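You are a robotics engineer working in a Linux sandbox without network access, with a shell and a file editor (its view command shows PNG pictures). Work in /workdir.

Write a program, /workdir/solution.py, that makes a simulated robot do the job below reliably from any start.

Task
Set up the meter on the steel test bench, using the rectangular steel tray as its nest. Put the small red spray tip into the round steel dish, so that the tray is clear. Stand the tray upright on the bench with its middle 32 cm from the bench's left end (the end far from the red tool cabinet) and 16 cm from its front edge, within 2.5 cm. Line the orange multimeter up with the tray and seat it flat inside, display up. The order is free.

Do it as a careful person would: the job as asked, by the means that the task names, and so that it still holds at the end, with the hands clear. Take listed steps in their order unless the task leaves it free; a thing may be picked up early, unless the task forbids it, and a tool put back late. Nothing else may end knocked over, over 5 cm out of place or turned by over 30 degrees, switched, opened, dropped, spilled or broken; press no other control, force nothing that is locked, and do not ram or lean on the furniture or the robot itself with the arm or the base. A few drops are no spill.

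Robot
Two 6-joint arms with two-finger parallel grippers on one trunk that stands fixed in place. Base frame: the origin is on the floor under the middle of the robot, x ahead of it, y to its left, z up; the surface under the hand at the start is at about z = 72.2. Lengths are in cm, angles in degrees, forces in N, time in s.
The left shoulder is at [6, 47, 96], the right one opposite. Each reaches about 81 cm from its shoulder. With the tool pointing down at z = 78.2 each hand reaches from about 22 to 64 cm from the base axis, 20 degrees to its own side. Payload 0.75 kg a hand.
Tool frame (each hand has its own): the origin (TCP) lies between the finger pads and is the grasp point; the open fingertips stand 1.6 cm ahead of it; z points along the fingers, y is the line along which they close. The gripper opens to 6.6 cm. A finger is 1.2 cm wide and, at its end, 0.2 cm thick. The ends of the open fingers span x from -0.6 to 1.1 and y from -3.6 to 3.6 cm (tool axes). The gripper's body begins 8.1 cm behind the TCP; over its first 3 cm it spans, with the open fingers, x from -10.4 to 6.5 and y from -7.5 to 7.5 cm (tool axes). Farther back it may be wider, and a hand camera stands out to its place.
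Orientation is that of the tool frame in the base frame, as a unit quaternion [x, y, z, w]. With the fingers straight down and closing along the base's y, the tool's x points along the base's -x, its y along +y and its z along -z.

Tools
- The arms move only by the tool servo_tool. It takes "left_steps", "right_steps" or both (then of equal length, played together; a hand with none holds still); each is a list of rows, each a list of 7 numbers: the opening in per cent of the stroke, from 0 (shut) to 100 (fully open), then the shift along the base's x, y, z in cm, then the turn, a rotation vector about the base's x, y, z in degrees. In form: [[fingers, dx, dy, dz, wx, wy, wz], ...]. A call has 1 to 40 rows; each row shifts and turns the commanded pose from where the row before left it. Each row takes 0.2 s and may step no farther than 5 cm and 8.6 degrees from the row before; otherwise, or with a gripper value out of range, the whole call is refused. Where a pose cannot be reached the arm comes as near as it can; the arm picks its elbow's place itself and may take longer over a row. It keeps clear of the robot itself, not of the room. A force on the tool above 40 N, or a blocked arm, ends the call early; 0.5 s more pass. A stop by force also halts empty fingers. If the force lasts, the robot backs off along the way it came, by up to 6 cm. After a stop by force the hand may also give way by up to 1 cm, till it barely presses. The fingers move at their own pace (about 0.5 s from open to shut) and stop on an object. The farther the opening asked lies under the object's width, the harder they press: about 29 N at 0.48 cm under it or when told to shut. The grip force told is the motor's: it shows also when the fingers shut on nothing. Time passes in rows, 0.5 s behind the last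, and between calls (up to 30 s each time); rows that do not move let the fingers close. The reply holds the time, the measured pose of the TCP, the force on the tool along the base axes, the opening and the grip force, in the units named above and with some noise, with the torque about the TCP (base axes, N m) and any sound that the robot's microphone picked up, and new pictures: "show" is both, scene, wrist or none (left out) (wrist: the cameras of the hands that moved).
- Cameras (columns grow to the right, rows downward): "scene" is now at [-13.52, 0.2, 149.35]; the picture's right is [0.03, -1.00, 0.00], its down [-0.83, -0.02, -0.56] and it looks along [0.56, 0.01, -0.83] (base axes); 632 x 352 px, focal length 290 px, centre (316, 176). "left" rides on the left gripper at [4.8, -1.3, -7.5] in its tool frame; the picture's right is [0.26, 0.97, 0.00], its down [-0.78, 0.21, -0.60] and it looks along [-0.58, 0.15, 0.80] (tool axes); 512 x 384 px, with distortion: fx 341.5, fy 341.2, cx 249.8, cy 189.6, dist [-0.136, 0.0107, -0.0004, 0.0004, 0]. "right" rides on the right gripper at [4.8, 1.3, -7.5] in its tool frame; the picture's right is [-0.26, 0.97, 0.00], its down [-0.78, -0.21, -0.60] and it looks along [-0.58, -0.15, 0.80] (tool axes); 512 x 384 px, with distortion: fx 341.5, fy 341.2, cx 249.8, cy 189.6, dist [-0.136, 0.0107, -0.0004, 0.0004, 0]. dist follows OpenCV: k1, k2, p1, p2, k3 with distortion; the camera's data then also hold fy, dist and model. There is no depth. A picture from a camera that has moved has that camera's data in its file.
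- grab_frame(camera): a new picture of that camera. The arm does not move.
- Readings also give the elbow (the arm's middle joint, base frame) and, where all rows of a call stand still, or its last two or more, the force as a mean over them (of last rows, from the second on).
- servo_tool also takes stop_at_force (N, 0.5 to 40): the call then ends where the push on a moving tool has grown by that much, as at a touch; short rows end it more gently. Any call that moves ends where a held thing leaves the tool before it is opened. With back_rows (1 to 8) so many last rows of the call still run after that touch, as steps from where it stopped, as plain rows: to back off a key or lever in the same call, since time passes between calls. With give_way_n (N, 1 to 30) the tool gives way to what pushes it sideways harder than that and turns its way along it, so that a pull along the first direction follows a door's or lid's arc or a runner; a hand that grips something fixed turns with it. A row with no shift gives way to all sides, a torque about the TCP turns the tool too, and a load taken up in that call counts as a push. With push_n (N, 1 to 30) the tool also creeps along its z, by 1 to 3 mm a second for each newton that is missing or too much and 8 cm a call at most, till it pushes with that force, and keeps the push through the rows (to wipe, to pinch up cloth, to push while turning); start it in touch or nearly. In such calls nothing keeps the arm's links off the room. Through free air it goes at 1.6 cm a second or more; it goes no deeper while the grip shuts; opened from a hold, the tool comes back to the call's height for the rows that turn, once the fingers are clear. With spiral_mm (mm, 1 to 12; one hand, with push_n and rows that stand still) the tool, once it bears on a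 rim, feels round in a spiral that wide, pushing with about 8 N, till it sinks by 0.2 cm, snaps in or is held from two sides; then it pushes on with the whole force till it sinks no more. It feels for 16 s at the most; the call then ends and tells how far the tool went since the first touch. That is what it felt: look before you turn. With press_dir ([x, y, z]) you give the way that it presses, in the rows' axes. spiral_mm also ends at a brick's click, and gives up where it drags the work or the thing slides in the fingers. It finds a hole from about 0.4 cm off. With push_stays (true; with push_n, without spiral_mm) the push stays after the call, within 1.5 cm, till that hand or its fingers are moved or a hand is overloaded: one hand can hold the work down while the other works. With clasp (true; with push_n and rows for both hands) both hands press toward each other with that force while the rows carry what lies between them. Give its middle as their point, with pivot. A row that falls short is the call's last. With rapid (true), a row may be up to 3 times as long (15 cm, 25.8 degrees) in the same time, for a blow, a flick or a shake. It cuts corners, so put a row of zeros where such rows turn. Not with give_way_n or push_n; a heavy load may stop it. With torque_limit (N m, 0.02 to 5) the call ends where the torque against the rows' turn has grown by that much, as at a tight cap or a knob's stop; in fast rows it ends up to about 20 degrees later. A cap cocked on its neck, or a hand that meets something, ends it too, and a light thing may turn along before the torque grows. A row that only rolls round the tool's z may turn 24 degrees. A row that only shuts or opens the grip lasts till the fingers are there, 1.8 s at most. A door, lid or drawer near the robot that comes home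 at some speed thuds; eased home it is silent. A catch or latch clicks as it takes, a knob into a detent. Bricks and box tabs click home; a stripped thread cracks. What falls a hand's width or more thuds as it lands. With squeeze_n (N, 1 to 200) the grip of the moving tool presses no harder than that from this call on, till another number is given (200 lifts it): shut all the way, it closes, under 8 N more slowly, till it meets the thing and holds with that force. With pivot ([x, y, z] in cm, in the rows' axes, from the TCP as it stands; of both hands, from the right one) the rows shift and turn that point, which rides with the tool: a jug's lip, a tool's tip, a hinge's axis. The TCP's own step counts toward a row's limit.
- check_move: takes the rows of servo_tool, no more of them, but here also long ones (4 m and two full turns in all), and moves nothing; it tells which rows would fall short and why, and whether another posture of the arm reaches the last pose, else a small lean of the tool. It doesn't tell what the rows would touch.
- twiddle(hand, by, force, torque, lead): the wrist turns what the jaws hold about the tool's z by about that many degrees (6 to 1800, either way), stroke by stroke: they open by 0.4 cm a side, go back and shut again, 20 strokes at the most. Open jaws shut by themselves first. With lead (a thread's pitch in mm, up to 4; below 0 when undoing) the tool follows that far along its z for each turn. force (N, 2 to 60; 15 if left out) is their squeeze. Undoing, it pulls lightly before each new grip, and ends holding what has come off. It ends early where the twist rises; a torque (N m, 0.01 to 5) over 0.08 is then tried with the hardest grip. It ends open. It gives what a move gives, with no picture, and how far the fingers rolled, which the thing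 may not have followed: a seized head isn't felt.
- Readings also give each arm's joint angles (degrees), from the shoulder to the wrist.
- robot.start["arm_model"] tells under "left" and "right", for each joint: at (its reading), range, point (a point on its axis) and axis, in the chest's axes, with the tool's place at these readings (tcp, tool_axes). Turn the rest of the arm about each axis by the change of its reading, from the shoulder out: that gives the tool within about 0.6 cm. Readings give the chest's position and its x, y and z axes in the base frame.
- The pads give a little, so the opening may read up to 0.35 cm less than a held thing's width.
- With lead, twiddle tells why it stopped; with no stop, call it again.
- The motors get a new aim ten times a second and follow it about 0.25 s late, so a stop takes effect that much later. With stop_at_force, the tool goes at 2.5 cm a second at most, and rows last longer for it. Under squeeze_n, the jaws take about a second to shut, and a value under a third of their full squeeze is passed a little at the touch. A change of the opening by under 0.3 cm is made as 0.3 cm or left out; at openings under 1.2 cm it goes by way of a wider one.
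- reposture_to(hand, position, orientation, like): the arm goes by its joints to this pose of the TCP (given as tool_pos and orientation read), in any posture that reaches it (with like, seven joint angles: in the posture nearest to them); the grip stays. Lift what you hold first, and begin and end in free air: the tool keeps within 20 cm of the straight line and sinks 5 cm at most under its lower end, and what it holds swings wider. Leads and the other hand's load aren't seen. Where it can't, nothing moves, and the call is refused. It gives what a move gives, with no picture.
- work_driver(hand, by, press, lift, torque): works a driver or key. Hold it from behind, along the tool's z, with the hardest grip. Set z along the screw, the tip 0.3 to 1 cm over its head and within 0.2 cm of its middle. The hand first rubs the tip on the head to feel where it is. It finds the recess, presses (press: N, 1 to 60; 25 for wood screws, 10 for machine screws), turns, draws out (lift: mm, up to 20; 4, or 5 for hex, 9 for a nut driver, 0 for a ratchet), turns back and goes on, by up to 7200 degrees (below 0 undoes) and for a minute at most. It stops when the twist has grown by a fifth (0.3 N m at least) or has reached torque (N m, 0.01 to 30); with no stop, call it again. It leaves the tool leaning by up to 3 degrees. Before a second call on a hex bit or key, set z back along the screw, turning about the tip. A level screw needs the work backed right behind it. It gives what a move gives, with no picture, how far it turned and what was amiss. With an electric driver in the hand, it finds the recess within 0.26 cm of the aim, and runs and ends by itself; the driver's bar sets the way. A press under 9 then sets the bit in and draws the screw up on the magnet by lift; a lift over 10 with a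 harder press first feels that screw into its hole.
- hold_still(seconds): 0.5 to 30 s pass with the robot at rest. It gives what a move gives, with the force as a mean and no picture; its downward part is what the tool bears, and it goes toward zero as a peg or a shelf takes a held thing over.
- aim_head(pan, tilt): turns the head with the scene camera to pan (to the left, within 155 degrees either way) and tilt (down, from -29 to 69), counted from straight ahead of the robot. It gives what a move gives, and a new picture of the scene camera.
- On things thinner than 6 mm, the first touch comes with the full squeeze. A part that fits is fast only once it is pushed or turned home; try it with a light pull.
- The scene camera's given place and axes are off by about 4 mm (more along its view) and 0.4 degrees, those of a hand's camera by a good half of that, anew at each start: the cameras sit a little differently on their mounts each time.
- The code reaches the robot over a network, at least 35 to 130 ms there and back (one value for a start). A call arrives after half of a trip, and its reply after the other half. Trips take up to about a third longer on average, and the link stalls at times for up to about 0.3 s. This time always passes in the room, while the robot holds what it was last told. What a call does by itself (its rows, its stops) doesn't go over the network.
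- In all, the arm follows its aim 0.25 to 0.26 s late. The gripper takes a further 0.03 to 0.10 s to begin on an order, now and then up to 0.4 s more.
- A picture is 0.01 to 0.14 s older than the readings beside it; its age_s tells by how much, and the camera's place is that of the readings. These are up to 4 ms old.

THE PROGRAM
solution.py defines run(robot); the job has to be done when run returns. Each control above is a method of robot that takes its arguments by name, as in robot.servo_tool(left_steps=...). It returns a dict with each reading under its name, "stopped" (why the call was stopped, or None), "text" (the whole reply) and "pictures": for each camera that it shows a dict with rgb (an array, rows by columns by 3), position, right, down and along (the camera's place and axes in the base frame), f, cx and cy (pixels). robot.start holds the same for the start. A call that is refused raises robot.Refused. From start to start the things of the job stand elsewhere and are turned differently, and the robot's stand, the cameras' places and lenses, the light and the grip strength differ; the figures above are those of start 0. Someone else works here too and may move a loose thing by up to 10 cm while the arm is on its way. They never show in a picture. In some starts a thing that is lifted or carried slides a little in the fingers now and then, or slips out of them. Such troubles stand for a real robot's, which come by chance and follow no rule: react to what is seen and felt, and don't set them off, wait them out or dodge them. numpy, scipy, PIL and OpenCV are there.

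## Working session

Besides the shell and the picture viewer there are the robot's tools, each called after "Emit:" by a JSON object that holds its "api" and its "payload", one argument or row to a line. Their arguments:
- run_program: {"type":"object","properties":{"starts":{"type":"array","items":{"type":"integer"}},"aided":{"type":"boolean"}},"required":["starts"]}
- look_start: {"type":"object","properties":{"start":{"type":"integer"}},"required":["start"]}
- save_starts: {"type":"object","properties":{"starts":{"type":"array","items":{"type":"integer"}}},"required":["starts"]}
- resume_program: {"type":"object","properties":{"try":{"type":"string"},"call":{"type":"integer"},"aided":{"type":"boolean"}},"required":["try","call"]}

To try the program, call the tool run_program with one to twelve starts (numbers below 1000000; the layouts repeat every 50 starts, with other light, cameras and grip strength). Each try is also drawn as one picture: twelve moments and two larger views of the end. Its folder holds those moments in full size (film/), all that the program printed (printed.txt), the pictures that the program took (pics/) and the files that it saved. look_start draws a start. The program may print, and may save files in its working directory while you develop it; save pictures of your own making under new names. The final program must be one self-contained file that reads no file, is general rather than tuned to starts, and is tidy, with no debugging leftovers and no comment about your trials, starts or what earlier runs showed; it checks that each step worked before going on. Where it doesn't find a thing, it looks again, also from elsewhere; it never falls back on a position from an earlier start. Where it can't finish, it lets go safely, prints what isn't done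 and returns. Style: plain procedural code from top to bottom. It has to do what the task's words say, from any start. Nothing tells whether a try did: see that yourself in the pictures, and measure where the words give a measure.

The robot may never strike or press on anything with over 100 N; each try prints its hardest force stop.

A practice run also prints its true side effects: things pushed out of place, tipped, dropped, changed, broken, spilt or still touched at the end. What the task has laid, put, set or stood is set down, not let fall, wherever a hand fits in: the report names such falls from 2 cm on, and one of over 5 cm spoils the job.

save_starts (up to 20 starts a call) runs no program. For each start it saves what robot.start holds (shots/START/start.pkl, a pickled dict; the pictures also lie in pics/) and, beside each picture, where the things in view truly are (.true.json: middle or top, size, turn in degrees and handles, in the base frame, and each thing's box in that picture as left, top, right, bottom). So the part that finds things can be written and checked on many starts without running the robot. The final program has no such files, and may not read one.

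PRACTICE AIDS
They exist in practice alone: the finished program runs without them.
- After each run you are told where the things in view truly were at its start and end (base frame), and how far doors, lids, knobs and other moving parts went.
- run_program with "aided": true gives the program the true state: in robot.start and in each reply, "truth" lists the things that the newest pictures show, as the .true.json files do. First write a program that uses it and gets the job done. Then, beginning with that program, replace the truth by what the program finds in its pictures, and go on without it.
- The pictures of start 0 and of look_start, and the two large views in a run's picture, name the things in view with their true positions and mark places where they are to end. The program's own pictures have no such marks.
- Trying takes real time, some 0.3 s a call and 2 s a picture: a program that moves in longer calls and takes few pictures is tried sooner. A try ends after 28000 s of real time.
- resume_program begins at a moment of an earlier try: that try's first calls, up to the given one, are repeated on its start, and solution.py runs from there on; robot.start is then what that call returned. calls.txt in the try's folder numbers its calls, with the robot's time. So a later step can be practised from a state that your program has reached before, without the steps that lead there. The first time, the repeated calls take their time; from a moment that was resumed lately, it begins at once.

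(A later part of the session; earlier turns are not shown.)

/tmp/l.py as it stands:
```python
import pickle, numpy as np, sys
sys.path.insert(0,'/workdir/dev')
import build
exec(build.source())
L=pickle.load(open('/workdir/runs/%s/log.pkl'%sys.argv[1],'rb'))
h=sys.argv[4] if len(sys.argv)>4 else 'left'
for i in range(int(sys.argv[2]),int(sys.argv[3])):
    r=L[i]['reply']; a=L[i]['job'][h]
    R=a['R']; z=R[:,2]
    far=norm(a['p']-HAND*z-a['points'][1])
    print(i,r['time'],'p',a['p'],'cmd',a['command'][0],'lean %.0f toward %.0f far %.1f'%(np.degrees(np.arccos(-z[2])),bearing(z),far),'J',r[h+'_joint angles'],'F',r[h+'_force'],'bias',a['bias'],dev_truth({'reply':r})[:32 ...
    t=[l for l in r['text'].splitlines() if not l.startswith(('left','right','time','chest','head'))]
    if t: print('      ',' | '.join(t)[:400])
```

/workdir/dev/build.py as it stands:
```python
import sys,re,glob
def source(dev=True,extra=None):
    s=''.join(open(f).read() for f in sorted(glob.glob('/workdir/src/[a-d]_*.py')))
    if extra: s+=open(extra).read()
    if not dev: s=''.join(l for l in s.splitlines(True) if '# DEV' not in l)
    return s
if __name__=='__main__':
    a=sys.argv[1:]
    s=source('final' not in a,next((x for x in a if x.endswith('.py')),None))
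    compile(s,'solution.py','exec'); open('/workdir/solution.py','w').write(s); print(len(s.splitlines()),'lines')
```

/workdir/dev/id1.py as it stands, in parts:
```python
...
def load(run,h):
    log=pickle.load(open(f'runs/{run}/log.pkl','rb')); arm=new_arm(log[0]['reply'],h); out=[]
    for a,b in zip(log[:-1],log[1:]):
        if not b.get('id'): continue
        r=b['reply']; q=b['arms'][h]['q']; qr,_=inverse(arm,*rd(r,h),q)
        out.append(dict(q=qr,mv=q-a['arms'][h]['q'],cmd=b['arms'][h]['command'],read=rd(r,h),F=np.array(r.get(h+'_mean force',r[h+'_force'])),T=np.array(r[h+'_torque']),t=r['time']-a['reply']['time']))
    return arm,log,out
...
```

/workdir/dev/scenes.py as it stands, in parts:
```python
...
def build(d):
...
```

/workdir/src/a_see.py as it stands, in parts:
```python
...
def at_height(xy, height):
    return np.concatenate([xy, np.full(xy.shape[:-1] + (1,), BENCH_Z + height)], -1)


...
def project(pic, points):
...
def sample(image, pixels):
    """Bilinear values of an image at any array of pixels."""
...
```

```bash
cd /workdir; python3 /tmp/l.py 050_start259 32 41 left | cut -c1-330; python3 - <<'E'
import pickle
L=pickle.load(open(f'runs/050_start259/log.pkl','rb'))
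print(L[37]['reply']['text'])
for i in range(33,40): print(i,[ (t['name'],t['centre'],t['tilt']) for t in L[i]['reply'].get('truth',[]) if 'tip' in t['name'] or 'steel parts' in t['name']], L[i]['reply']['left_gripper_width'], L[i]['reply']['left_grasp_force'])
E
cat runs/050_start259/printed.txt | tail -5; grep -l "left the tool" runs/*/dev.txt runs/*/printed.txt
```

```text
32 96.5 p [41.61  5.08 74.77] cmd [42.02  4.42 75.55] lean 27 toward -80 far 47.5 J [44.6, 45.3, 0.0, 87.0, 30.1, 29.2, -60.8] F [-7.6, 9.0, 6.2] bias [ 0.   -0.28  0.14  0.    0.12  0.  ] tip(41.9 4.7 74.0 -90 0) tray(41
33 98.1 p [41.66  4.94 74.82] cmd [42.02  4.42 75.55] lean 27 toward -80 far 47.5 J [44.7, 45.4, 0.0, 86.8, 30.2, 29.1, -60.6] F [-7.2, 7.2, 6.3] bias [ 0.   -0.26  0.17  0.    0.01  0.  ] tip(42.1 4.6 74.1 -90 0) tray(41
34 99.7 p [41.39  5.06 78.89] cmd [42.09  4.5  81.39] lean 27 toward -80 far 47.3 J [44.7, 40.2, 0.0, 87.5, 26.3, 33.5, -56.3] F [10.5, -12.3, -8.8] bias [ 0.   -0.26  0.17  0.    0.01  0.  ] tip(41.9 4.8 78.1 -90 0) tray(41
35 101.8 p [52.28  9.57 79.07] cmd [52.91  9.1  80.02] lean 36 toward -45 far 47.7 J [37.8, 42.7, 0.0, 86.1, 15.1, 15.9, -22.4] F [-11.0, 7.3, 5.4] bias [ 0.   -0.22  0.06  0.   -0.08  0.  ] tip(53.0 9.3 78.0 -57 7) tray(41
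36 103.0 p [52.63  9.92 79.24] cmd [53.58  9.11 82.9 ] lean 36 toward -46 far 48.0 J [37.3, 42.6, 0.0, 85.6, 14.6, 17.0, -22.5] F [-2.0, 0.3, -9.8] bias [ 0.   -0.19  0.31  0.   -0.12  0.  ] tip(53.4 9.7 78.2 -57 6) tray(41
37 105.7 p [62.2  14.03 79.74] cmd [62.82 13.79 80.71] lean 36 toward -45 far 53.8 J [27.7, 52.4, 0.0, 64.7, 18.7, 29.8, -32.3] F [3.4, -1.7, -0.6] bias [ 0.   -0.44  0.5   0.   -0.18  0.  ] tip(62.0 12.3 74.7 142 114) tray
       stopped in row 7 (left hand): the held thing left the tool; the commanded pose is now the measured one
38 107.3 p [62.17 14.   79.75] cmd [62.93 13.48 81.94] lean 36 toward -45 far 53.8 J [27.7, 52.4, 0.0, 64.7, 19.0, 29.8, -32.8] F [7.0, -4.5, -0.5] bias [0. 0. 0. 0. 0. 0.] tip(62.0 12.3 74.7 142 114) tray
39 108.7 p [59.48 16.51 84.02] cmd [60.28 16.2  87.55] lean 36 toward -45 far 50.6 J [26.7, 41.5, 0.0, 76.8, 20.0, 29.6, -34.6] F [17.6, -9.6, -7.2] bias [0. 0. 0. 0. 0. 0.] tip(62.0 12.3 74.7 142 114) tray
40 112.8 p [ 29.69  43.94 104.64] cmd [ 30.1   44.53 105.96] lean 0 toward -99 far 37.3 J [8.1, -22.0, 0.0, 114.2, -2.2, 87.8, 8.4] F [10.6, -4.5, 2.5] bias [ 0.   -0.25 -0.1   0.    0.05  0.  ] tip(62.0 12.3 74.7 142 114) tray
time: 105.7
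left_tool_pos: [62.3, 13.8, 79.65]
left_orientation: [0.376, 0.875, -0.106, 0.286]
left_force: [3.4, -1.7, -0.6]
left_torque: [0.1, -0.01, 0.0]
left_gripper_width: 0.0
left_grasp_force: 23.3
left_joint angles: [27.7, 52.4, 0.0, 64.7, 18.7, 29.8, -32.3]
left_elbow: [30.31, 34.19, 109.61]
right_tool_pos: [27.92, -40.27, 107.51]
right_orientation: [-0.037, 0.999, 0.008, -0.002]
right_force: [0.3, 0.1, -0.1]
right_torque: [0.01, 0.02, 0.03]
right_gripper_width: 6.59
right_grasp_force: 0.0
right_joint angles: [16.2, -24.5, 0.0, 111.2, 1.0, 93.3, 11.9]
right_elbow: [-0.71, -48.99, 125.81]
left joints allow a turn about the tool's z of: [140.0, -200.0]
chest position: [0.01, -0.01, 96.0]
chest axes: [[1.0, 0.0, 0.0], [0.0, 1.0, 0.0], [0.0, 0.0, 1.0]]
head pan, tilt: [-0.1, 56.0]
stopped in row 7 (left hand): the held thing left the tool; the commanded pose is now the measured one
33 [('red spray tip', [42.1, 4.6, 74.1], 0), ('steel parts dish', [62.6, 14.0, 74.3], 0)] 2.63 33.2
34 [('red spray tip', [41.9, 4.8, 78.1], 0), ('steel parts dish', [62.6, 14.0, 74.3], 0)] 2.63 33.2
35 [('red spray tip', [53.0, 9.3, 78.0], 7), ('steel parts dish', [62.6, 14.0, 74.3], 0)] 2.63 32.4
36 [('red spray tip', [53.4, 9.7, 78.2], 6), ('steel parts dish', [62.6, 14.0, 74.3], 0)] 2.63 32.9
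37 [('red spray tip', [62.0, 12.3, 74.7], 114), ('steel parts dish', [62.6, 14.0, 74.3], 0)] 0.0 23.3
38 [('red spray tip', [62.0, 12.3, 74.7], 114), ('steel parts dish', [62.6, 14.0, 74.3], 0)] 4.0 0.0
39 [('red spray tip', [62.0, 12.3, 74.7], 114), ('steel parts dish', [62.6, 14.0, 74.3], 0)] 4.0 0.1
TTTSTT Done.

runs/030_start12/dev.txt
runs/050_start259/dev.txt
runs/008_start25/printed.txt
runs/010_start25/printed.txt
```

View /workdir/runs/050_start259/film.png

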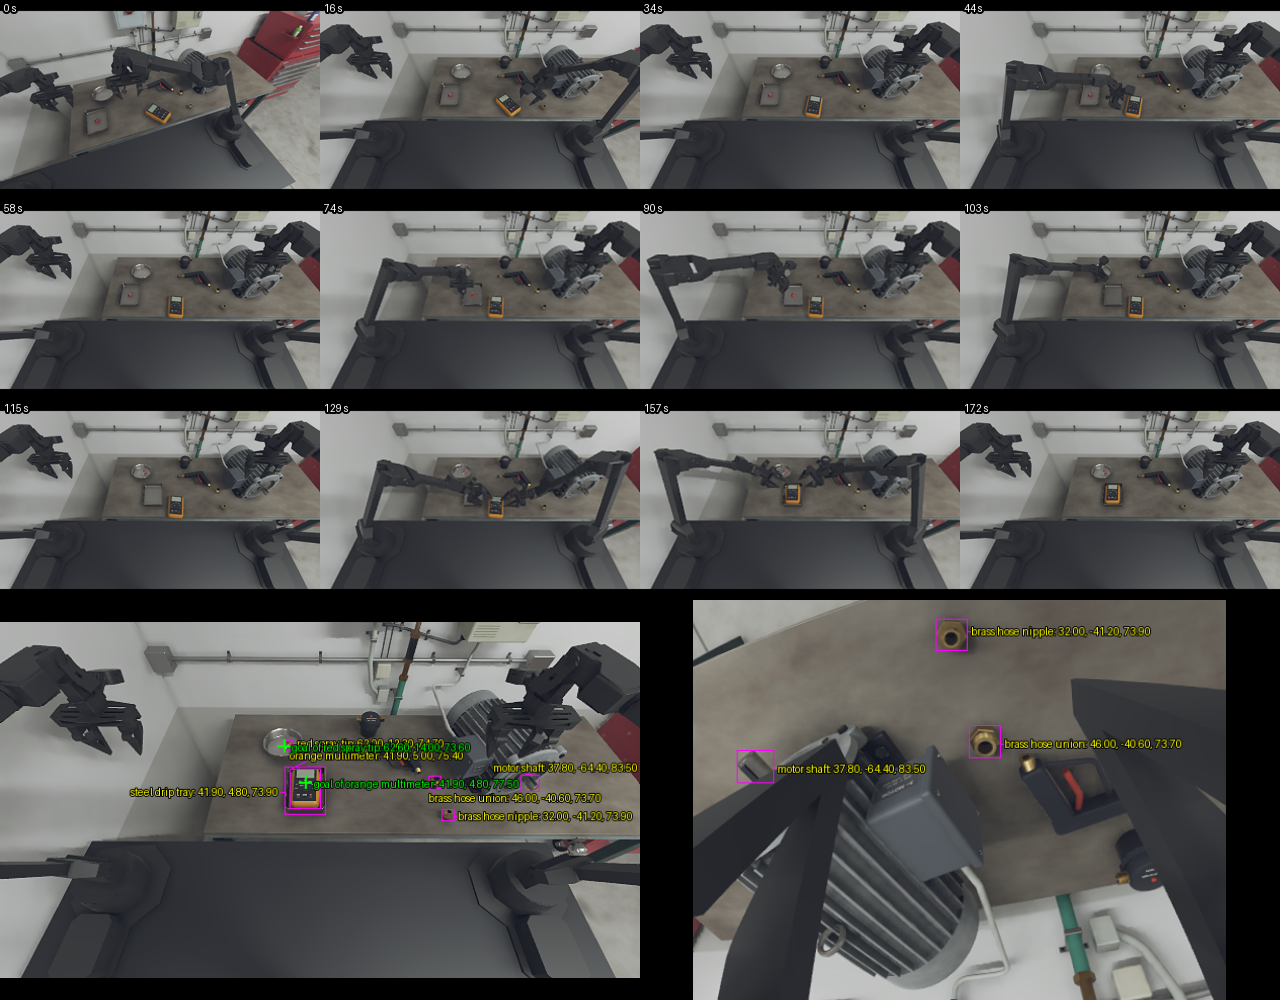

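Emit:
{"api": "run_program", "payload": {
  "starts": [300,301,305,307,308,310,311,312,313,314,315,317],
  "aided": true
}}

```text
start 300: the program ran to its end; ended at 193 s after 72 calls; force stops 0; side effects: none; picture: runs/051_start300/film.png
truly, at the start (base frame, cm): red spray tip middle [38.6, 22.0, 74.0], turned -90.0 degrees; parts dish top [53.3, 2.8, 73.6], turned -103.0 degrees; steel drip tray middle [38.6, 22.0, 73.9], turned -90.0 degrees; the steel test bench top [37.0, 15.0, 72.2], turned -90.0 degrees; orange multimeter middle [27.4, -6.4, 75.0], turned 5.0 degrees; drip tray top [38.6, 22.0, 72.6], turned -90.0 degrees; steel parts dish middle [53.3, 2.8, 74.3], turned -103.0 degrees; brass hose nipple middle [22.0, -36.2, 73.9], turned -50.0 degrees; black spray gun middle [51.9, -23.7, 73.8], turned -80.0 degrees; brass hose union middle [42.6, -39.4, 73.7], turned -110.0 degrees
truly, at the end (base frame, cm): red spray tip middle [54.8, 4.1, 75.0], turned -45.0 degrees; parts dish top [53.3, 2.8, 73.6], turned -103.0 degrees; steel drip tray middle [31.9, 9.9, 73.9], turned -90.0 degrees; the steel test bench top [37.0, 15.0, 72.2], turned -90.0 degrees; orange multimeter middle [31.6, 9.9, 75.4], turned 89.0 degrees; motor shaft middle [27.8, -59.4, 83.5], turned to 0.0 degrees (shut 0.0, open 360.0); brass hose nipple middle [22.0, -36.2, 73.9], turned -50.0 degrees; brass hose union middle [42.6, -39.4, 73.7], turned -110.0 degrees; black spray gun middle [51.9, -23.7, 73.8], turned -80.0 degrees
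truly, parts that move: motor shaft turns from 0 (shut) to 360 (open) degrees: 0 at the start, 0 to 0 on the way, 0 at the end; speed dial of the drive turns from 0 (shut) to 240 (open) degrees: 0 at the start, 0 to 0 on the way, 0 at the end
TTTTTT Done.

start 301: the program ran to its end; ended at 164 s after 64 calls; force stops 0; side effects: none; picture: runs/051_start301/film.png
truly, at the start (base frame, cm): red spray tip middle [47.0, 20.5, 74.0], turned -90.0 degrees; parts dish top [67.1, 14.0, 73.6], turned -113.0 degrees; steel drip tray middle [47.0, 20.5, 73.9], turned -90.0 degrees; the steel test bench top [52.0, 10.0, 72.2], turned -90.0 degrees; orange multimeter middle [38.0, -13.0, 75.0], turned 77.0 degrees; drip tray top [47.0, 20.5, 72.6], turned -90.0 degrees; steel parts dish middle [67.1, 14.0, 74.3], turned -113.0 degrees
truly, at the end (base frame, cm): red spray tip middle [66.5, 15.6, 75.0], turned -42.0 degrees; parts dish top [67.1, 14.0, 73.6], turned -113.0 degrees; steel drip tray middle [47.9, 4.4, 73.9], turned -87.0 degrees; the steel test bench top [52.0, 10.0, 72.2], turned -90.0 degrees; orange multimeter middle [47.8, 4.4, 75.4], turned 93.0 degrees; brass hose nipple middle [37.0, -41.2, 73.9], turned -50.0 degrees; motor shaft middle [42.8, -64.4, 83.5], turned to 0.0 degrees (shut 0.0, open 360.0); brass hose union middle [51.0, -40.9, 73.7], turned -110.0 degrees
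truly, parts that move: motor shaft turns from 0 (shut) to 360 (open) degrees: 0 at the start, 0 to 0 on the way, 0 at the end
TTTTT Done.

start 305: the program ran to its end; ended at 225 s after 79 calls; force stops 0; side effects: none; picture: runs/051_start305/film.png
truly, at the start (base frame, cm): red spray tip middle [34.4, 17.0, 74.0], turned -90.0 degrees; parts dish top [58.9, 5.2, 73.6], turned 108.0 degrees; steel drip tray middle [34.4, 17.0, 73.9], turned -90.0 degrees; the steel test bench top [42.0, 10.0, 72.2], turned -90.0 degrees; orange multimeter middle [31.2, -22.1, 75.0], turned -180.0 degrees; drip tray top [34.4, 17.0, 72.6], turned -90.0 degrees; black spray gun middle [47.7, -28.7, 73.8], turned -80.0 degrees; brass hose nipple middle [27.0, -41.2, 73.9], turned -50.0 degrees; steel parts dish middle [58.9, 5.2, 74.3], turned 108.0 degrees; black filter housing middle [64.4, -23.3, 76.6], turned -90.0 degrees; brass hose union middle [38.4, -44.4, 73.7], turned -110.0 degrees
truly, at the end (base frame, cm): red spray tip middle [59.8, 5.7, 75.0], turned -27.0 degrees; parts dish top [58.9, 5.2, 73.6], turned 108.0 degrees; steel drip tray middle [37.6, 4.9, 73.9], turned -90.0 degrees; the steel test bench top [42.0, 10.0, 72.2], turned -90.0 degrees; orange multimeter middle [37.5, 4.8, 75.4], turned 90.0 degrees; brass hose nipple middle [27.0, -41.2, 73.9], turned -50.0 degrees; motor shaft middle [32.8, -64.4, 83.5], turned to 0.0 degrees (shut 0.0, open 360.0); brass hose union middle [38.4, -44.4, 73.7], turned -110.0 degrees; black spray gun middle [47.7, -28.7, 73.8], turned -80.0 degrees
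truly, parts that move: motor shaft turns from 0 (shut) to 360 (open) degrees: 0 at the start, 0 to 0 on the way, 0 at the end
TTTTTTT Done.

start 307: the program ran to its end; ended at 214 s after 76 calls; force stops 0; side effects: none; picture: runs/051_start307/film.png
truly, at the start (base frame, cm): red spray tip middle [44.8, 27.0, 74.0], turned -90.0 degrees; parts dish top [64.8, 12.0, 73.6], turned -90.0 degrees; steel drip tray middle [44.8, 27.0, 73.9], turned -90.0 degrees; the steel test bench top [42.0, 20.0, 72.2], turned -90.0 degrees; orange multimeter middle [30.4, -3.6, 75.0], turned 16.0 degrees; drip tray top [44.8, 27.0, 72.6], turned -90.0 degrees; brass hose nipple middle [27.0, -31.2, 73.9], turned -50.0 degrees; steel parts dish middle [64.8, 12.0, 74.3], turned -90.0 degrees
truly, at the end (base frame, cm): red spray tip middle [65.5, 12.1, 75.0], turned -30.0 degrees; parts dish top [64.8, 12.0, 73.6], turned -90.0 degrees; steel drip tray middle [37.3, 15.2, 73.9], turned -90.0 degrees; the steel test bench top [42.0, 20.0, 72.2], turned -90.0 degrees; orange multimeter middle [37.1, 15.2, 75.4], turned 89.0 degrees; motor shaft middle [32.8, -54.4, 83.5], turned to 0.0 degrees (shut 0.0, open 360.0); brass hose nipple middle [27.0, -31.2, 73.9], turned -50.0 degrees; brass hose union middle [48.8, -34.4, 73.7], turned -110.0 degrees
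truly, parts that move: motor shaft turns from 0 (shut) to 360 (open) degrees: 0 at the start, 0 to 0 on the way, 0 at the end
FTTTTTT Done.

start 308: the program ran to its end; ended at 163 s after 62 calls; force stops 0; side effects: none; picture: runs/051_start308/film.png
truly, at the start (base frame, cm): red spray tip middle [34.6, 17.0, 74.0], turned -90.0 degrees; parts dish top [56.4, -7.0, 73.6], turned 85.0 degrees; steel drip tray middle [34.6, 17.0, 73.9], turned -90.0 degrees; the steel test bench top [42.0, 10.0, 72.2], turned -90.0 degrees; orange multimeter middle [29.0, -13.1, 75.0], turned 91.0 degrees; drip tray top [34.6, 17.0, 72.6], turned -90.0 degrees; steel parts dish middle [56.4, -7.0, 74.3], turned 85.0 degrees; black spray gun middle [47.9, -28.7, 73.8], turned -80.0 degrees; brass hose nipple middle [27.0, -41.2, 73.9], turned -50.0 degrees; black filter housing middle [64.6, -23.3, 76.6], turned -90.0 degrees; brass hose union middle [38.6, -44.4, 73.7], turned -110.0 degrees
truly, at the end (base frame, cm): red spray tip middle [56.0, -6.1, 75.0], turned -112.0 degrees; parts dish top [56.4, -7.0, 73.6], turned 85.0 degrees; steel drip tray middle [37.6, 5.2, 73.9], turned -91.0 degrees; the steel test bench top [42.0, 10.0, 72.2], turned -90.0 degrees; orange multimeter middle [37.6, 5.2, 75.4], turned 89.0 degrees; brass hose nipple middle [27.0, -41.2, 73.9], turned -50.0 degrees; motor shaft middle [32.8, -64.4, 83.5], turned to 0.0 degrees (shut 0.0, open 360.0); brass hose union middle [38.6, -44.4, 73.7], turned -110.0 degrees; black spray gun middle [47.9, -28.7, 73.8], turned -80.0 degrees
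truly, parts that move: motor shaft turns from 0 (shut) to 360 (open) degrees: 0 at the start, 0 to 0 on the way, 0 at the end
TTFTT Done.

start 310: the program ran to its end; ended at 149 s after 57 calls; force stops 0; side effects: none; picture: runs/051_start310/film.png
truly, at the start (base frame, cm): red spray tip middle [40.3, 22.0, 74.0], turned -90.0 degrees; parts dish top [60.3, 7.0, 73.6], turned -90.0 degrees; steel drip tray middle [40.3, 22.0, 73.9], turned -90.0 degrees; the steel test bench top [37.0, 15.0, 72.2], turned -90.0 degrees; orange multimeter middle [40.3, -8.0, 75.0], turned -90.0 degrees; drip tray top [40.3, 22.0, 72.6], turned -90.0 degrees
truly, at the end (base frame, cm): red spray tip middle [61.8, 6.3, 75.0], turned -29.0 degrees; parts dish top [60.3, 7.0, 73.6], turned -90.0 degrees; steel drip tray middle [33.4, 10.4, 73.9], turned -90.0 degrees; the steel test bench top [37.0, 15.0, 72.2], turned -90.0 degrees; orange multimeter middle [33.3, 10.5, 75.4], turned -91.0 degrees; motor shaft middle [27.8, -59.4, 83.5], turned to 0.0 degrees (shut 0.0, open 360.0); brass hose nipple middle [22.0, -36.2, 73.9], turned -50.0 degrees; brass hose union middle [44.3, -39.4, 73.7], turned -110.0 degrees
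truly, parts that move: motor shaft turns from 0 (shut) to 360 (open) degrees: 0 at the start, 0 to 0 on the way, 0 at the end
TTTT Done.

start 311: the program ran to its end; ended at 240 s after 85 calls; force stops 0; side effects: none; picture: runs/051_start311/film.png
truly, at the start (base frame, cm): red spray tip middle [40.8, 17.0, 74.0], turned -90.0 degrees; parts dish top [60.8, 2.0, 73.6], turned -90.0 degrees; steel drip tray middle [40.8, 17.0, 73.9], turned -90.0 degrees; the steel test bench top [42.0, 10.0, 72.2], turned -90.0 degrees; orange multimeter middle [29.5, -17.2, 75.0], turned 154.0 degrees; drip tray top [40.8, 17.0, 72.6], turned -90.0 degrees; steel parts dish middle [60.8, 2.0, 74.3], turned -90.0 degrees
truly, at the end (base frame, cm): red spray tip middle [60.4, 3.5, 75.0], turned -29.0 degrees; parts dish top [60.8, 2.0, 73.6], turned -90.0 degrees; steel drip tray middle [37.4, 5.3, 73.9], turned -91.0 degrees; the steel test bench top [42.0, 10.0, 72.2], turned -90.0 degrees; orange multimeter middle [37.6, 5.3, 75.4], turned 88.0 degrees; brass hose nipple middle [27.0, -41.2, 73.9], turned -50.0 degrees; motor shaft middle [32.8, -64.4, 83.5], turned to 0.0 degrees (shut 0.0, open 360.0); brass hose union middle [44.8, -44.4, 73.7], turned -110.0 degrees
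truly, parts that move: motor shaft turns from 0 (shut) to 360 (open) degrees: 0 at the start, 0 to 0 on the way, 0 at the end
FTTTTTTT Done.

start 312: the program ran to its end; ended at 196 s after 71 calls; force stops 0; side effects: none; picture: runs/051_start312/film.png
truly, at the start (base frame, cm): red spray tip middle [37.0, 13.0, 74.0], turned -90.0 degrees; parts dish top [58.1, 1.1, 73.6], turned 2.0 degrees; steel drip tray middle [37.0, 13.0, 73.9], turned -90.0 degrees; the steel test bench top [42.0, 10.0, 72.2], turned -90.0 degrees; orange multimeter middle [31.3, -26.7, 75.0], turned -158.0 degrees; drip tray top [37.0, 13.0, 72.6], turned -90.0 degrees; steel parts dish middle [58.1, 1.1, 74.3], turned 2.0 degrees; brass hose nipple middle [27.0, -41.2, 73.9], turned -50.0 degrees; black spray gun middle [50.3, -32.6, 73.8], turned -80.0 degrees
truly, at the end (base frame, cm): red spray tip middle [57.9, 2.2, 75.0], turned -33.0 degrees; parts dish top [58.1, 1.1, 73.6], turned 2.0 degrees; steel drip tray middle [36.9, 5.1, 73.9], turned -91.0 degrees; the steel test bench top [42.0, 10.0, 72.2], turned -90.0 degrees; orange multimeter middle [36.8, 4.9, 75.4], turned -90.0 degrees; brass hose nipple middle [27.0, -41.2, 73.9], turned -50.0 degrees; motor shaft middle [32.8, -64.4, 83.5], turned to 0.0 degrees (shut 0.0, open 360.0); brass hose union middle [41.0, -48.3, 73.7], turned -110.0 degrees; black spray gun middle [50.3, -32.6, 73.8], turned -80.0 degrees
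truly, parts that move: motor shaft turns from 0 (shut) to 360 (open) degrees: 0 at the start, 0 to 0 on the way, 0 at the end
TTTTTT Done.

start 313: the program ran to its end; ended at 137 s after 56 calls; force stops 0; side effects: none; picture: runs/051_start313/film.png
truly, at the start (base frame, cm): red spray tip middle [40.2, 22.0, 74.0], turned -90.0 degrees; parts dish top [56.3, 4.3, 73.6], turned 105.0 degrees; steel drip tray middle [40.2, 22.0, 73.9], turned -90.0 degrees; the steel test bench top [42.0, 15.0, 72.2], turned -90.0 degrees; orange multimeter middle [31.0, -12.3, 75.0], turned 78.0 degrees; drip tray top [40.2, 22.0, 72.6], turned -90.0 degrees; steel parts dish middle [56.3, 4.3, 74.3], turned 105.0 degrees; brass hose nipple middle [27.0, -36.2, 73.9], turned -50.0 degrees; black spray gun middle [53.5, -23.7, 73.8], turned -80.0 degrees; brass hose union middle [44.2, -39.4, 73.7], turned -110.0 degrees; black filter housing middle [70.2, -18.3, 76.6], turned -90.0 degrees; drive isolator middle [73.6, -11.1, 120.9], turned to 0.0 degrees (shut 0.0, open 90.0)
truly, at the end (base frame, cm): red spray tip middle [56.7, 3.8, 75.0], turned -51.0 degrees; parts dish top [56.3, 4.3, 73.6], turned 105.0 degrees; steel drip tray middle [36.4, 10.4, 73.9], turned -90.0 degrees; the steel test bench top [42.0, 15.0, 72.2], turned -90.0 degrees; orange multimeter middle [36.4, 10.6, 75.4], turned 90.0 degrees; motor shaft middle [32.8, -59.4, 83.5], turned to 0.0 degrees (shut 0.0, open 360.0); brass hose nipple middle [27.0, -36.2, 73.9], turned -50.0 degrees; brass hose union middle [44.2, -39.4, 73.7], turned -110.0 degrees
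truly, parts that move: drive isolator turns from 0 (shut) to 90 (open) degrees: 0 at the start, 0 to 0 on the way, 0 at the end; motor shaft turns from 0 (shut) to 360 (open) degrees: 0 at the start, 0 to 0 on the way, 0 at the end
TTTT Done.

start 314: the program ran to its end; ended at 195 s after 72 calls; force stops 0; side effects: none; picture: runs/051_start314/film.png
truly, at the start (base frame, cm): red spray tip middle [37.0, 17.8, 74.0], turned -90.0 degrees; parts dish top [57.0, 9.0, 73.6], turned -160.0 degrees; steel drip tray middle [37.0, 17.8, 73.9], turned -90.0 degrees; the steel test bench top [42.0, 15.0, 72.2], turned -90.0 degrees; orange multimeter middle [30.3, -13.5, 75.0], turned -150.0 degrees; drip tray top [37.0, 17.8, 72.6], turned -90.0 degrees; steel parts dish middle [57.0, 9.0, 74.3], turned -160.0 degrees; brass hose nipple middle [27.0, -36.2, 73.9], turned -50.0 degrees; black spray gun middle [50.3, -27.9, 73.8], turned -80.0 degrees; black filter housing middle [67.0, -22.6, 76.6], turned -90.0 degrees
truly, at the end (base frame, cm): red spray tip middle [56.1, 10.8, 75.0], turned -47.0 degrees; parts dish top [57.0, 9.0, 73.6], turned -159.0 degrees; steel drip tray middle [37.2, 9.6, 73.9], turned -89.0 degrees; the steel test bench top [42.0, 15.0, 72.2], turned -90.0 degrees; orange multimeter middle [37.2, 9.6, 75.4], turned -89.0 degrees; motor shaft middle [32.8, -59.4, 83.5], turned to 0.0 degrees (shut 0.0, open 360.0); brass hose nipple middle [27.0, -36.2, 73.9], turned -50.0 degrees; brass hose union middle [41.0, -43.6, 73.7], turned -110.0 degrees; black spray gun middle [50.3, -27.9, 73.8], turned -80.0 degrees
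truly, parts that move: motor shaft turns from 0 (shut) to 360 (open) degrees: 0 at the start, 0 to 0 on the way, 0 at the end
TTTTTT Done.

start 315: the program ran to its end; ended at 167 s after 64 calls; force stops 0; side effects: none; picture: runs/051_start315/film.png
truly, at the start (base frame, cm): red spray tip middle [37.0, 26.3, 74.0], turned -90.0 degrees; parts dish top [58.0, 10.3, 73.6], turned 54.0 degrees; steel drip tray middle [37.0, 26.3, 73.9], turned -90.0 degrees; the steel test bench top [42.0, 15.0, 72.2], turned -90.0 degrees; orange multimeter middle [30.2, -10.9, 75.0], turned 67.0 degrees; drip tray top [37.0, 26.3, 72.6], turned -90.0 degrees; steel parts dish middle [58.0, 10.3, 74.3], turned 54.0 degrees
truly, at the end (base frame, cm): red spray tip middle [57.7, 10.3, 75.0], turned -28.0 degrees; parts dish top [58.0, 10.3, 73.6], turned 54.0 degrees; steel drip tray middle [35.3, 8.9, 73.9], turned -91.0 degrees; the steel test bench top [42.0, 15.0, 72.2], turned -90.0 degrees; orange multimeter middle [35.1, 8.9, 75.4], turned 88.0 degrees; motor shaft middle [32.8, -59.4, 83.5], turned to 0.0 degrees (shut 0.0, open 360.0); brass hose nipple middle [27.0, -36.2, 73.9], turned -50.0 degrees; brass hose union middle [41.0, -35.1, 73.7], turned -110.0 degrees; black spray gun middle [50.3, -19.4, 73.8], turned -80.0 degrees
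truly, parts that move: motor shaft turns from 0 (shut) to 360 (open) degrees: 0 at the start, 0 to 0 on the way, 0 at the end
TTTTT Done.

start 317: the program ran to its end; ended at 220 s after 79 calls; force stops 0; side effects: none; picture: runs/051_start317/film.png
truly, at the start (base frame, cm): red spray tip middle [32.0, 21.5, 74.0], turned -90.0 degrees; parts dish top [52.0, 11.5, 73.6], turned 2.0 degrees; steel drip tray middle [32.0, 21.5, 73.9], turned -90.0 degrees; the steel test bench top [37.0, 10.0, 72.2], turned -90.0 degrees; orange multimeter middle [28.2, -13.2, 75.0], turned -176.0 degrees; drip tray top [32.0, 21.5, 72.6], turned -90.0 degrees; steel parts dish middle [52.0, 11.5, 74.3], turned 2.0 degrees
truly, at the end (base frame, cm): red spray tip middle [52.7, 11.5, 75.0], turned -71.0 degrees; parts dish top [52.0, 11.5, 73.6], turned 2.0 degrees; steel drip tray middle [31.7, 4.9, 73.9], turned -91.0 degrees; the steel test bench top [37.0, 10.0, 72.2], turned -90.0 degrees; orange multimeter middle [31.7, 5.0, 75.4], turned -91.0 degrees; brass hose nipple middle [22.0, -41.2, 73.9], turned -50.0 degrees; motor shaft middle [27.8, -64.4, 83.5], turned to 0.0 degrees (shut 0.0, open 360.0); brass hose union middle [36.0, -39.9, 73.7], turned -110.0 degrees; black spray gun middle [45.3, -24.2, 73.8], turned -80.0 degrees
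truly, parts that move: motor shaft turns from 0 (shut) to 360 (open) degrees: 0 at the start, 0 to 0 on the way, 0 at the end
TTTTTTT Done.
```

```bash
cd /workdir; cat > dev/ge.py <<'E'
import pickle, numpy as np, sys
np.set_printoptions(precision=2,suppress=True,linewidth=200)
rows=[];seen=set()
for r in sys.argv[1:]:
    s=r.split('/')[1]; n=s.split('start')[1]
    if n in seen: continue
    L=pickle.load(open(r,'rb'))
    T={}
    for l in L:
        for t in l['reply'].get('truth',[]): T[t['name']]=t
    if 'steel drip tray' not in T: continue
    j=L[-1]['job']
    if j['tray'] is None or np.linalg.norm(j['tray'][:2]-j['goal'][:2])>2: continue
    b=[v for k,v in T.items() if 'bench' in k][0]
    g=np.array(b.get('centre',b.get('top'))[:2])-5; tr=np.array(T['steel drip tray']['centre'][:2])
    seen.add(n)
    rows.append(np.r_[tr-g,j['tray'][:2]-j['goal'][:2],j['goal'][:2]-g,j['tray'][:2]-tr])
    if np.linalg.norm(tr-g)>1.1: print(s,rows[-1])
rows=np.array(rows); print(len(rows),'err | believed off | goal err | tray err'); print(rows.mean(0)); print(rows.std(0)); print(np.sort(np.linalg.norm(rows[:,:2],axis=1))[::-1][:15])
E
python3 dev/ge.py $(ls -r runs/0[345]*/log.pkl)
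```

```text
051_start315 [-1.7  -1.1  -0.31 -0.01 -2.5  -1.5  -1.11 -0.41]
051_start310 [ 1.4   0.4   0.31 -0.27  2.75  1.5   1.66  0.83]
050_start289 [-1.2  -0.1   0.02  0.65 -2.25 -0.25 -1.03  0.5 ]
039_start217 [0.9  0.7  0.12 0.07 1.25 1.   0.47 0.37]
039_start201 [-1.5  -0.2  -0.08  0.37 -2.25 -0.5  -0.83  0.07]
038_start119 [ 0.7  -1.5   0.92 -0.47 -0.75 -1.   -0.53  0.03]
038_start111 [-0.4  -1.3   0.34  0.36 -1.   -0.5  -0.26  1.16]
038_start110 [-0.8  -0.8  -0.25 -0.31 -0.5   0.75  0.05  1.24]
035_start102 [ 1.4  -0.2   0.45 -0.31  2.   -0.25  1.05 -0.36]
034_start100 [-0.4   2.6   0.12  0.13 -1.25  2.75 -0.73  0.28]
030_start22 [-1.1  -1.    0.06 -0.09 -1.81 -1.1  -0.65 -0.18]
83 err | believed off | goal err | tray err
[ 0.08 -0.04  0.14  0.12  0.12 -0.02  0.18  0.14]
[0.59 0.49 0.23 0.21 1.   0.67 0.52 0.39]
[2.63 2.02 1.66 1.51 1.49 1.46 1.41 1.36 1.2  1.14 1.13 1.08 1.08 1.02 0.98]
```

```bash
cd /workdir; diff <(sed 's/  # DEV//' runs/034_start100/solution.py | tail -25) <(sed 's/  # DEV//' runs/035_start102/solution.py | tail -25) | head -30; grep -E "^== t" runs/034_start100/dev.txt | cut -c1-90; python3 - <<'E'
from PIL import Image
import glob
a=Image.open(sorted(glob.glob('runs/051_start315/pics/*scene.png'))[1]); b=Image.open(sorted(glob.glob('runs/051_start310/pics/*scene.png'))[1])
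W=Image.new('RGB',(1264,1408)); W.paste(a.resize((1264,704),3),(0,0)); W.paste(b.resize((1264,704),3),(0,704)); W.save('viz/sc.png')
E
```

```text
0a1,14
>     return carry_meter(job, into_tray=True)
> 
> 
> def dev_truth(job):
>     return " ".join("%s(%.1f %.1f %.1f %d %d)" % (t["name"].split()[-1][-5:], *t["centre"], t["yaw"], t["tilt"]) for t in job["reply"].get("truth", []) if t["name"] in ("orange multimeter", "steel drip tray", "red spray tip"))
> 
> 
> def run(robot):
>     import contextlib
>     with open("dev.txt", "w") as f, contextlib.redirect_stdout(f):
>         try: work(robot)
>         finally: pickle.dump(LOG, open("log.pkl", "wb"))
>     print("".join(l.replace("== done ", "")[0] for l in open("dev.txt") if l.startswith(("== done", "Stop"))), open("dev.txt").readlines()[-1])
> def work(robot):
12,25d25
< 
< _next_step = next_step
< _undone = undone
< _read_scene = read_scene
< STATE = {"phase": 0}
< def undone(job):
<     left = _undone(job)
<     if not left and STATE["phase"] == 0:
<         STATE["phase"] = 1
<         globals()["FROM_LEFT"] -= 3.0
<         job["goal"][1] += 3.0
<         print("== shifted goal")
<         return _undone(job)
<     return left
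== t 4.6 [] goal [30.8, 9.8, 72.2, 90.0, 0.0, 0.0] meter [26.6, -6.0, 72.2, 5.0, 0.0, -0.0
== t 36.4 [] goal [30.8, 9.8, 72.2, 90.0, 0.0, 0.0] meter [27.9, -11.8, 72.2, 20.0, 0.0, 0
== t 62.9 [] goal [30.8, 9.8, 72.2, 90.0, 0.0, 0.0] meter [34.8, -5.1, 72.2, 64.8, -0.0, 0
== t 90.0 [] goal [30.8, 9.8, 72.2, 90.0, 0.0, 0.0] meter [33.8, -9.3, 72.2, 87.2, 0.0, 0.
== t 115.8 [] goal [30.8, 9.8, 72.2, 90.0, 0.0, 0.0] meter [33.8, -9.3, 72.2, 87.2, 0.0, 0
== t 147.6 [] goal [30.8, 9.8, 72.2, 90.0, 0.0, 0.0] meter [33.8, -9.3, 72.2, 87.2, 0.0, 0
== t 204.0 [] goal [30.8, 9.8, 72.2, 90.0, 0.0, 0.0] meter [30.6, 9.8, 72.2, 91.9, 0.0, 0.
== t 244.2 [] goal [30.8, 12.8, 72.2, 90.0, 0.0, 0.0] meter [32.5, -5.4, 72.2, 90.2, 0.0, 
== t 268.4 [] goal [30.8, 12.8, 72.2, 90.0, 0.0, 0.0] meter [32.5, -5.4, 72.2, 90.3, 0.0, 
== t 326.8 [] goal [30.8, 12.8, 72.2, 90.0, 0.0, 0.0] meter [30.7, 12.7, 72.3, 91.2, 0.2, 
```

View /workdir/viz/sc.png

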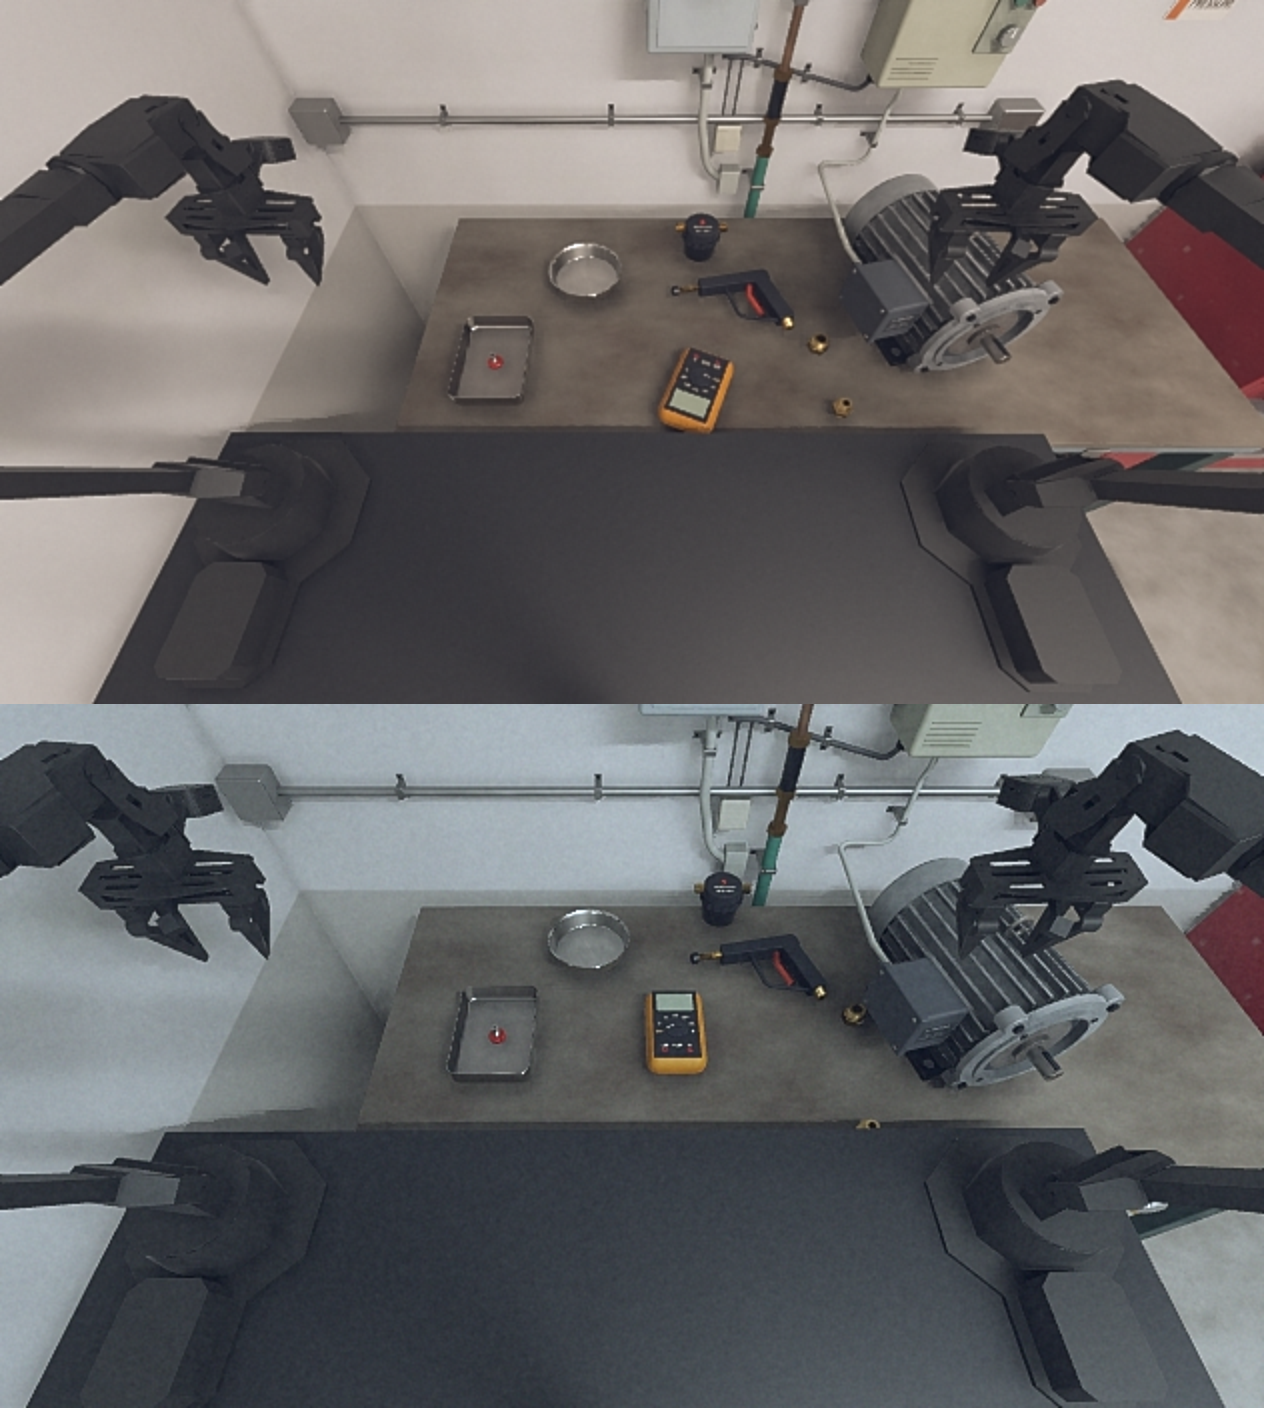

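```bash
cd /workdir; cat > dev/pf0.py <<'E'
import pickle, numpy as np, sys, glob
out={}
for r in sorted(glob.glob('/workdir/runs/0[345]*/log.pkl'))[::-1]:
    n=int(r.split('/')[-2].split('start')[1])
    if n in out or '048' in r or '_start' not in r: continue
    L=pickle.load(open(r,'rb'))
    for i,l in enumerate(L[1:4],1):
        rp=l['reply']
        if 'scene' in rp['pictures'] and 'truth' in rp and rp['time']<8 and abs(rp['head pan, tilt'][0])<1:
            T={t['name']:t for t in L[0]['reply']['truth']+rp['truth']}
            out[n]=dict(reply=rp,job=l['job'],truth=T); break
print(len(out)); pickle.dump(out,open('/tmp/pf.pkl','wb'))
for n in list(out)[:8]:
    p=out[n]['reply']['pictures']['scene']; print(n,p['position'],p['f'],p['cx'],p['cy'],[k for k in p])
E
python3 dev/pf0.py; cat > dev/pf1.py <<'E'
import pickle, numpy as np, sys
sys.path.insert(0,'/workdir/dev')
import build
exec(build.source(False))
from PIL import Image
D=pickle.load(open('/tmp/pf.pkl','rb'))
ims=[]
for n in list(D)[:4]:
    p=D[n]['reply']['pictures']['scene']
    g=np.stack(np.meshgrid(np.arange(26,-22,-0.15),np.arange(70,-70,-0.15),indexing='ij'),-1)
    im=sample(p['rgb'].astype(np.float32),project(p,at_height(g,84-72.2)))
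    ims.append(np.uint8(np.clip(im/255,0,1)**0.6*255))
Image.fromarray(np.vstack(ims)).save('/workdir/viz/pf1.png')
E
python3 dev/pf1.py
```

```text
84
317 [-1.3520e+01 -2.0000e-02  1.4933e+02] 268.1 316.0 176.0 ['position', 'right', 'down', 'along', 'f', 'cx', 'cy', 'age_s', 'rgb']
315 [-1.3530e+01  2.0000e-02  1.4934e+02] 245.6 316.0 176.0 ['position', 'right', 'down', 'along', 'f', 'cx', 'cy', 'age_s', 'rgb']
314 [-1.3520e+01 -2.0000e-02  1.4934e+02] 259.7 316.0 176.0 ['position', 'right', 'down', 'along', 'f', 'cx', 'cy', 'age_s', 'rgb']
313 [-1.3530e+01  2.0000e-02  1.4932e+02] 236.7 316.0 176.0 ['position', 'right', 'down', 'along', 'f', 'cx', 'cy', 'age_s', 'rgb']
312 [-13.53   0.   149.33] 211.5 316.0 176.0 ['position', 'right', 'down', 'along', 'f', 'cx', 'cy', 'age_s', 'rgb']
311 [-1.3520e+01 -1.0000e-02  1.4935e+02] 256.7 316.0 176.0 ['position', 'right', 'down', 'along', 'f', 'cx', 'cy', 'age_s', 'rgb']
310 [-13.52   0.   149.34] 275.0 316.0 176.0 ['position', 'right', 'down', 'along', 'f', 'cx', 'cy', 'age_s', 'rgb']
308 [-1.3520e+01  1.0000e-02  1.4933e+02] 234.2 316.0 176.0 ['position', 'right', 'down', 'along', 'f', 'cx', 'cy', 'age_s', 'rgb']
```

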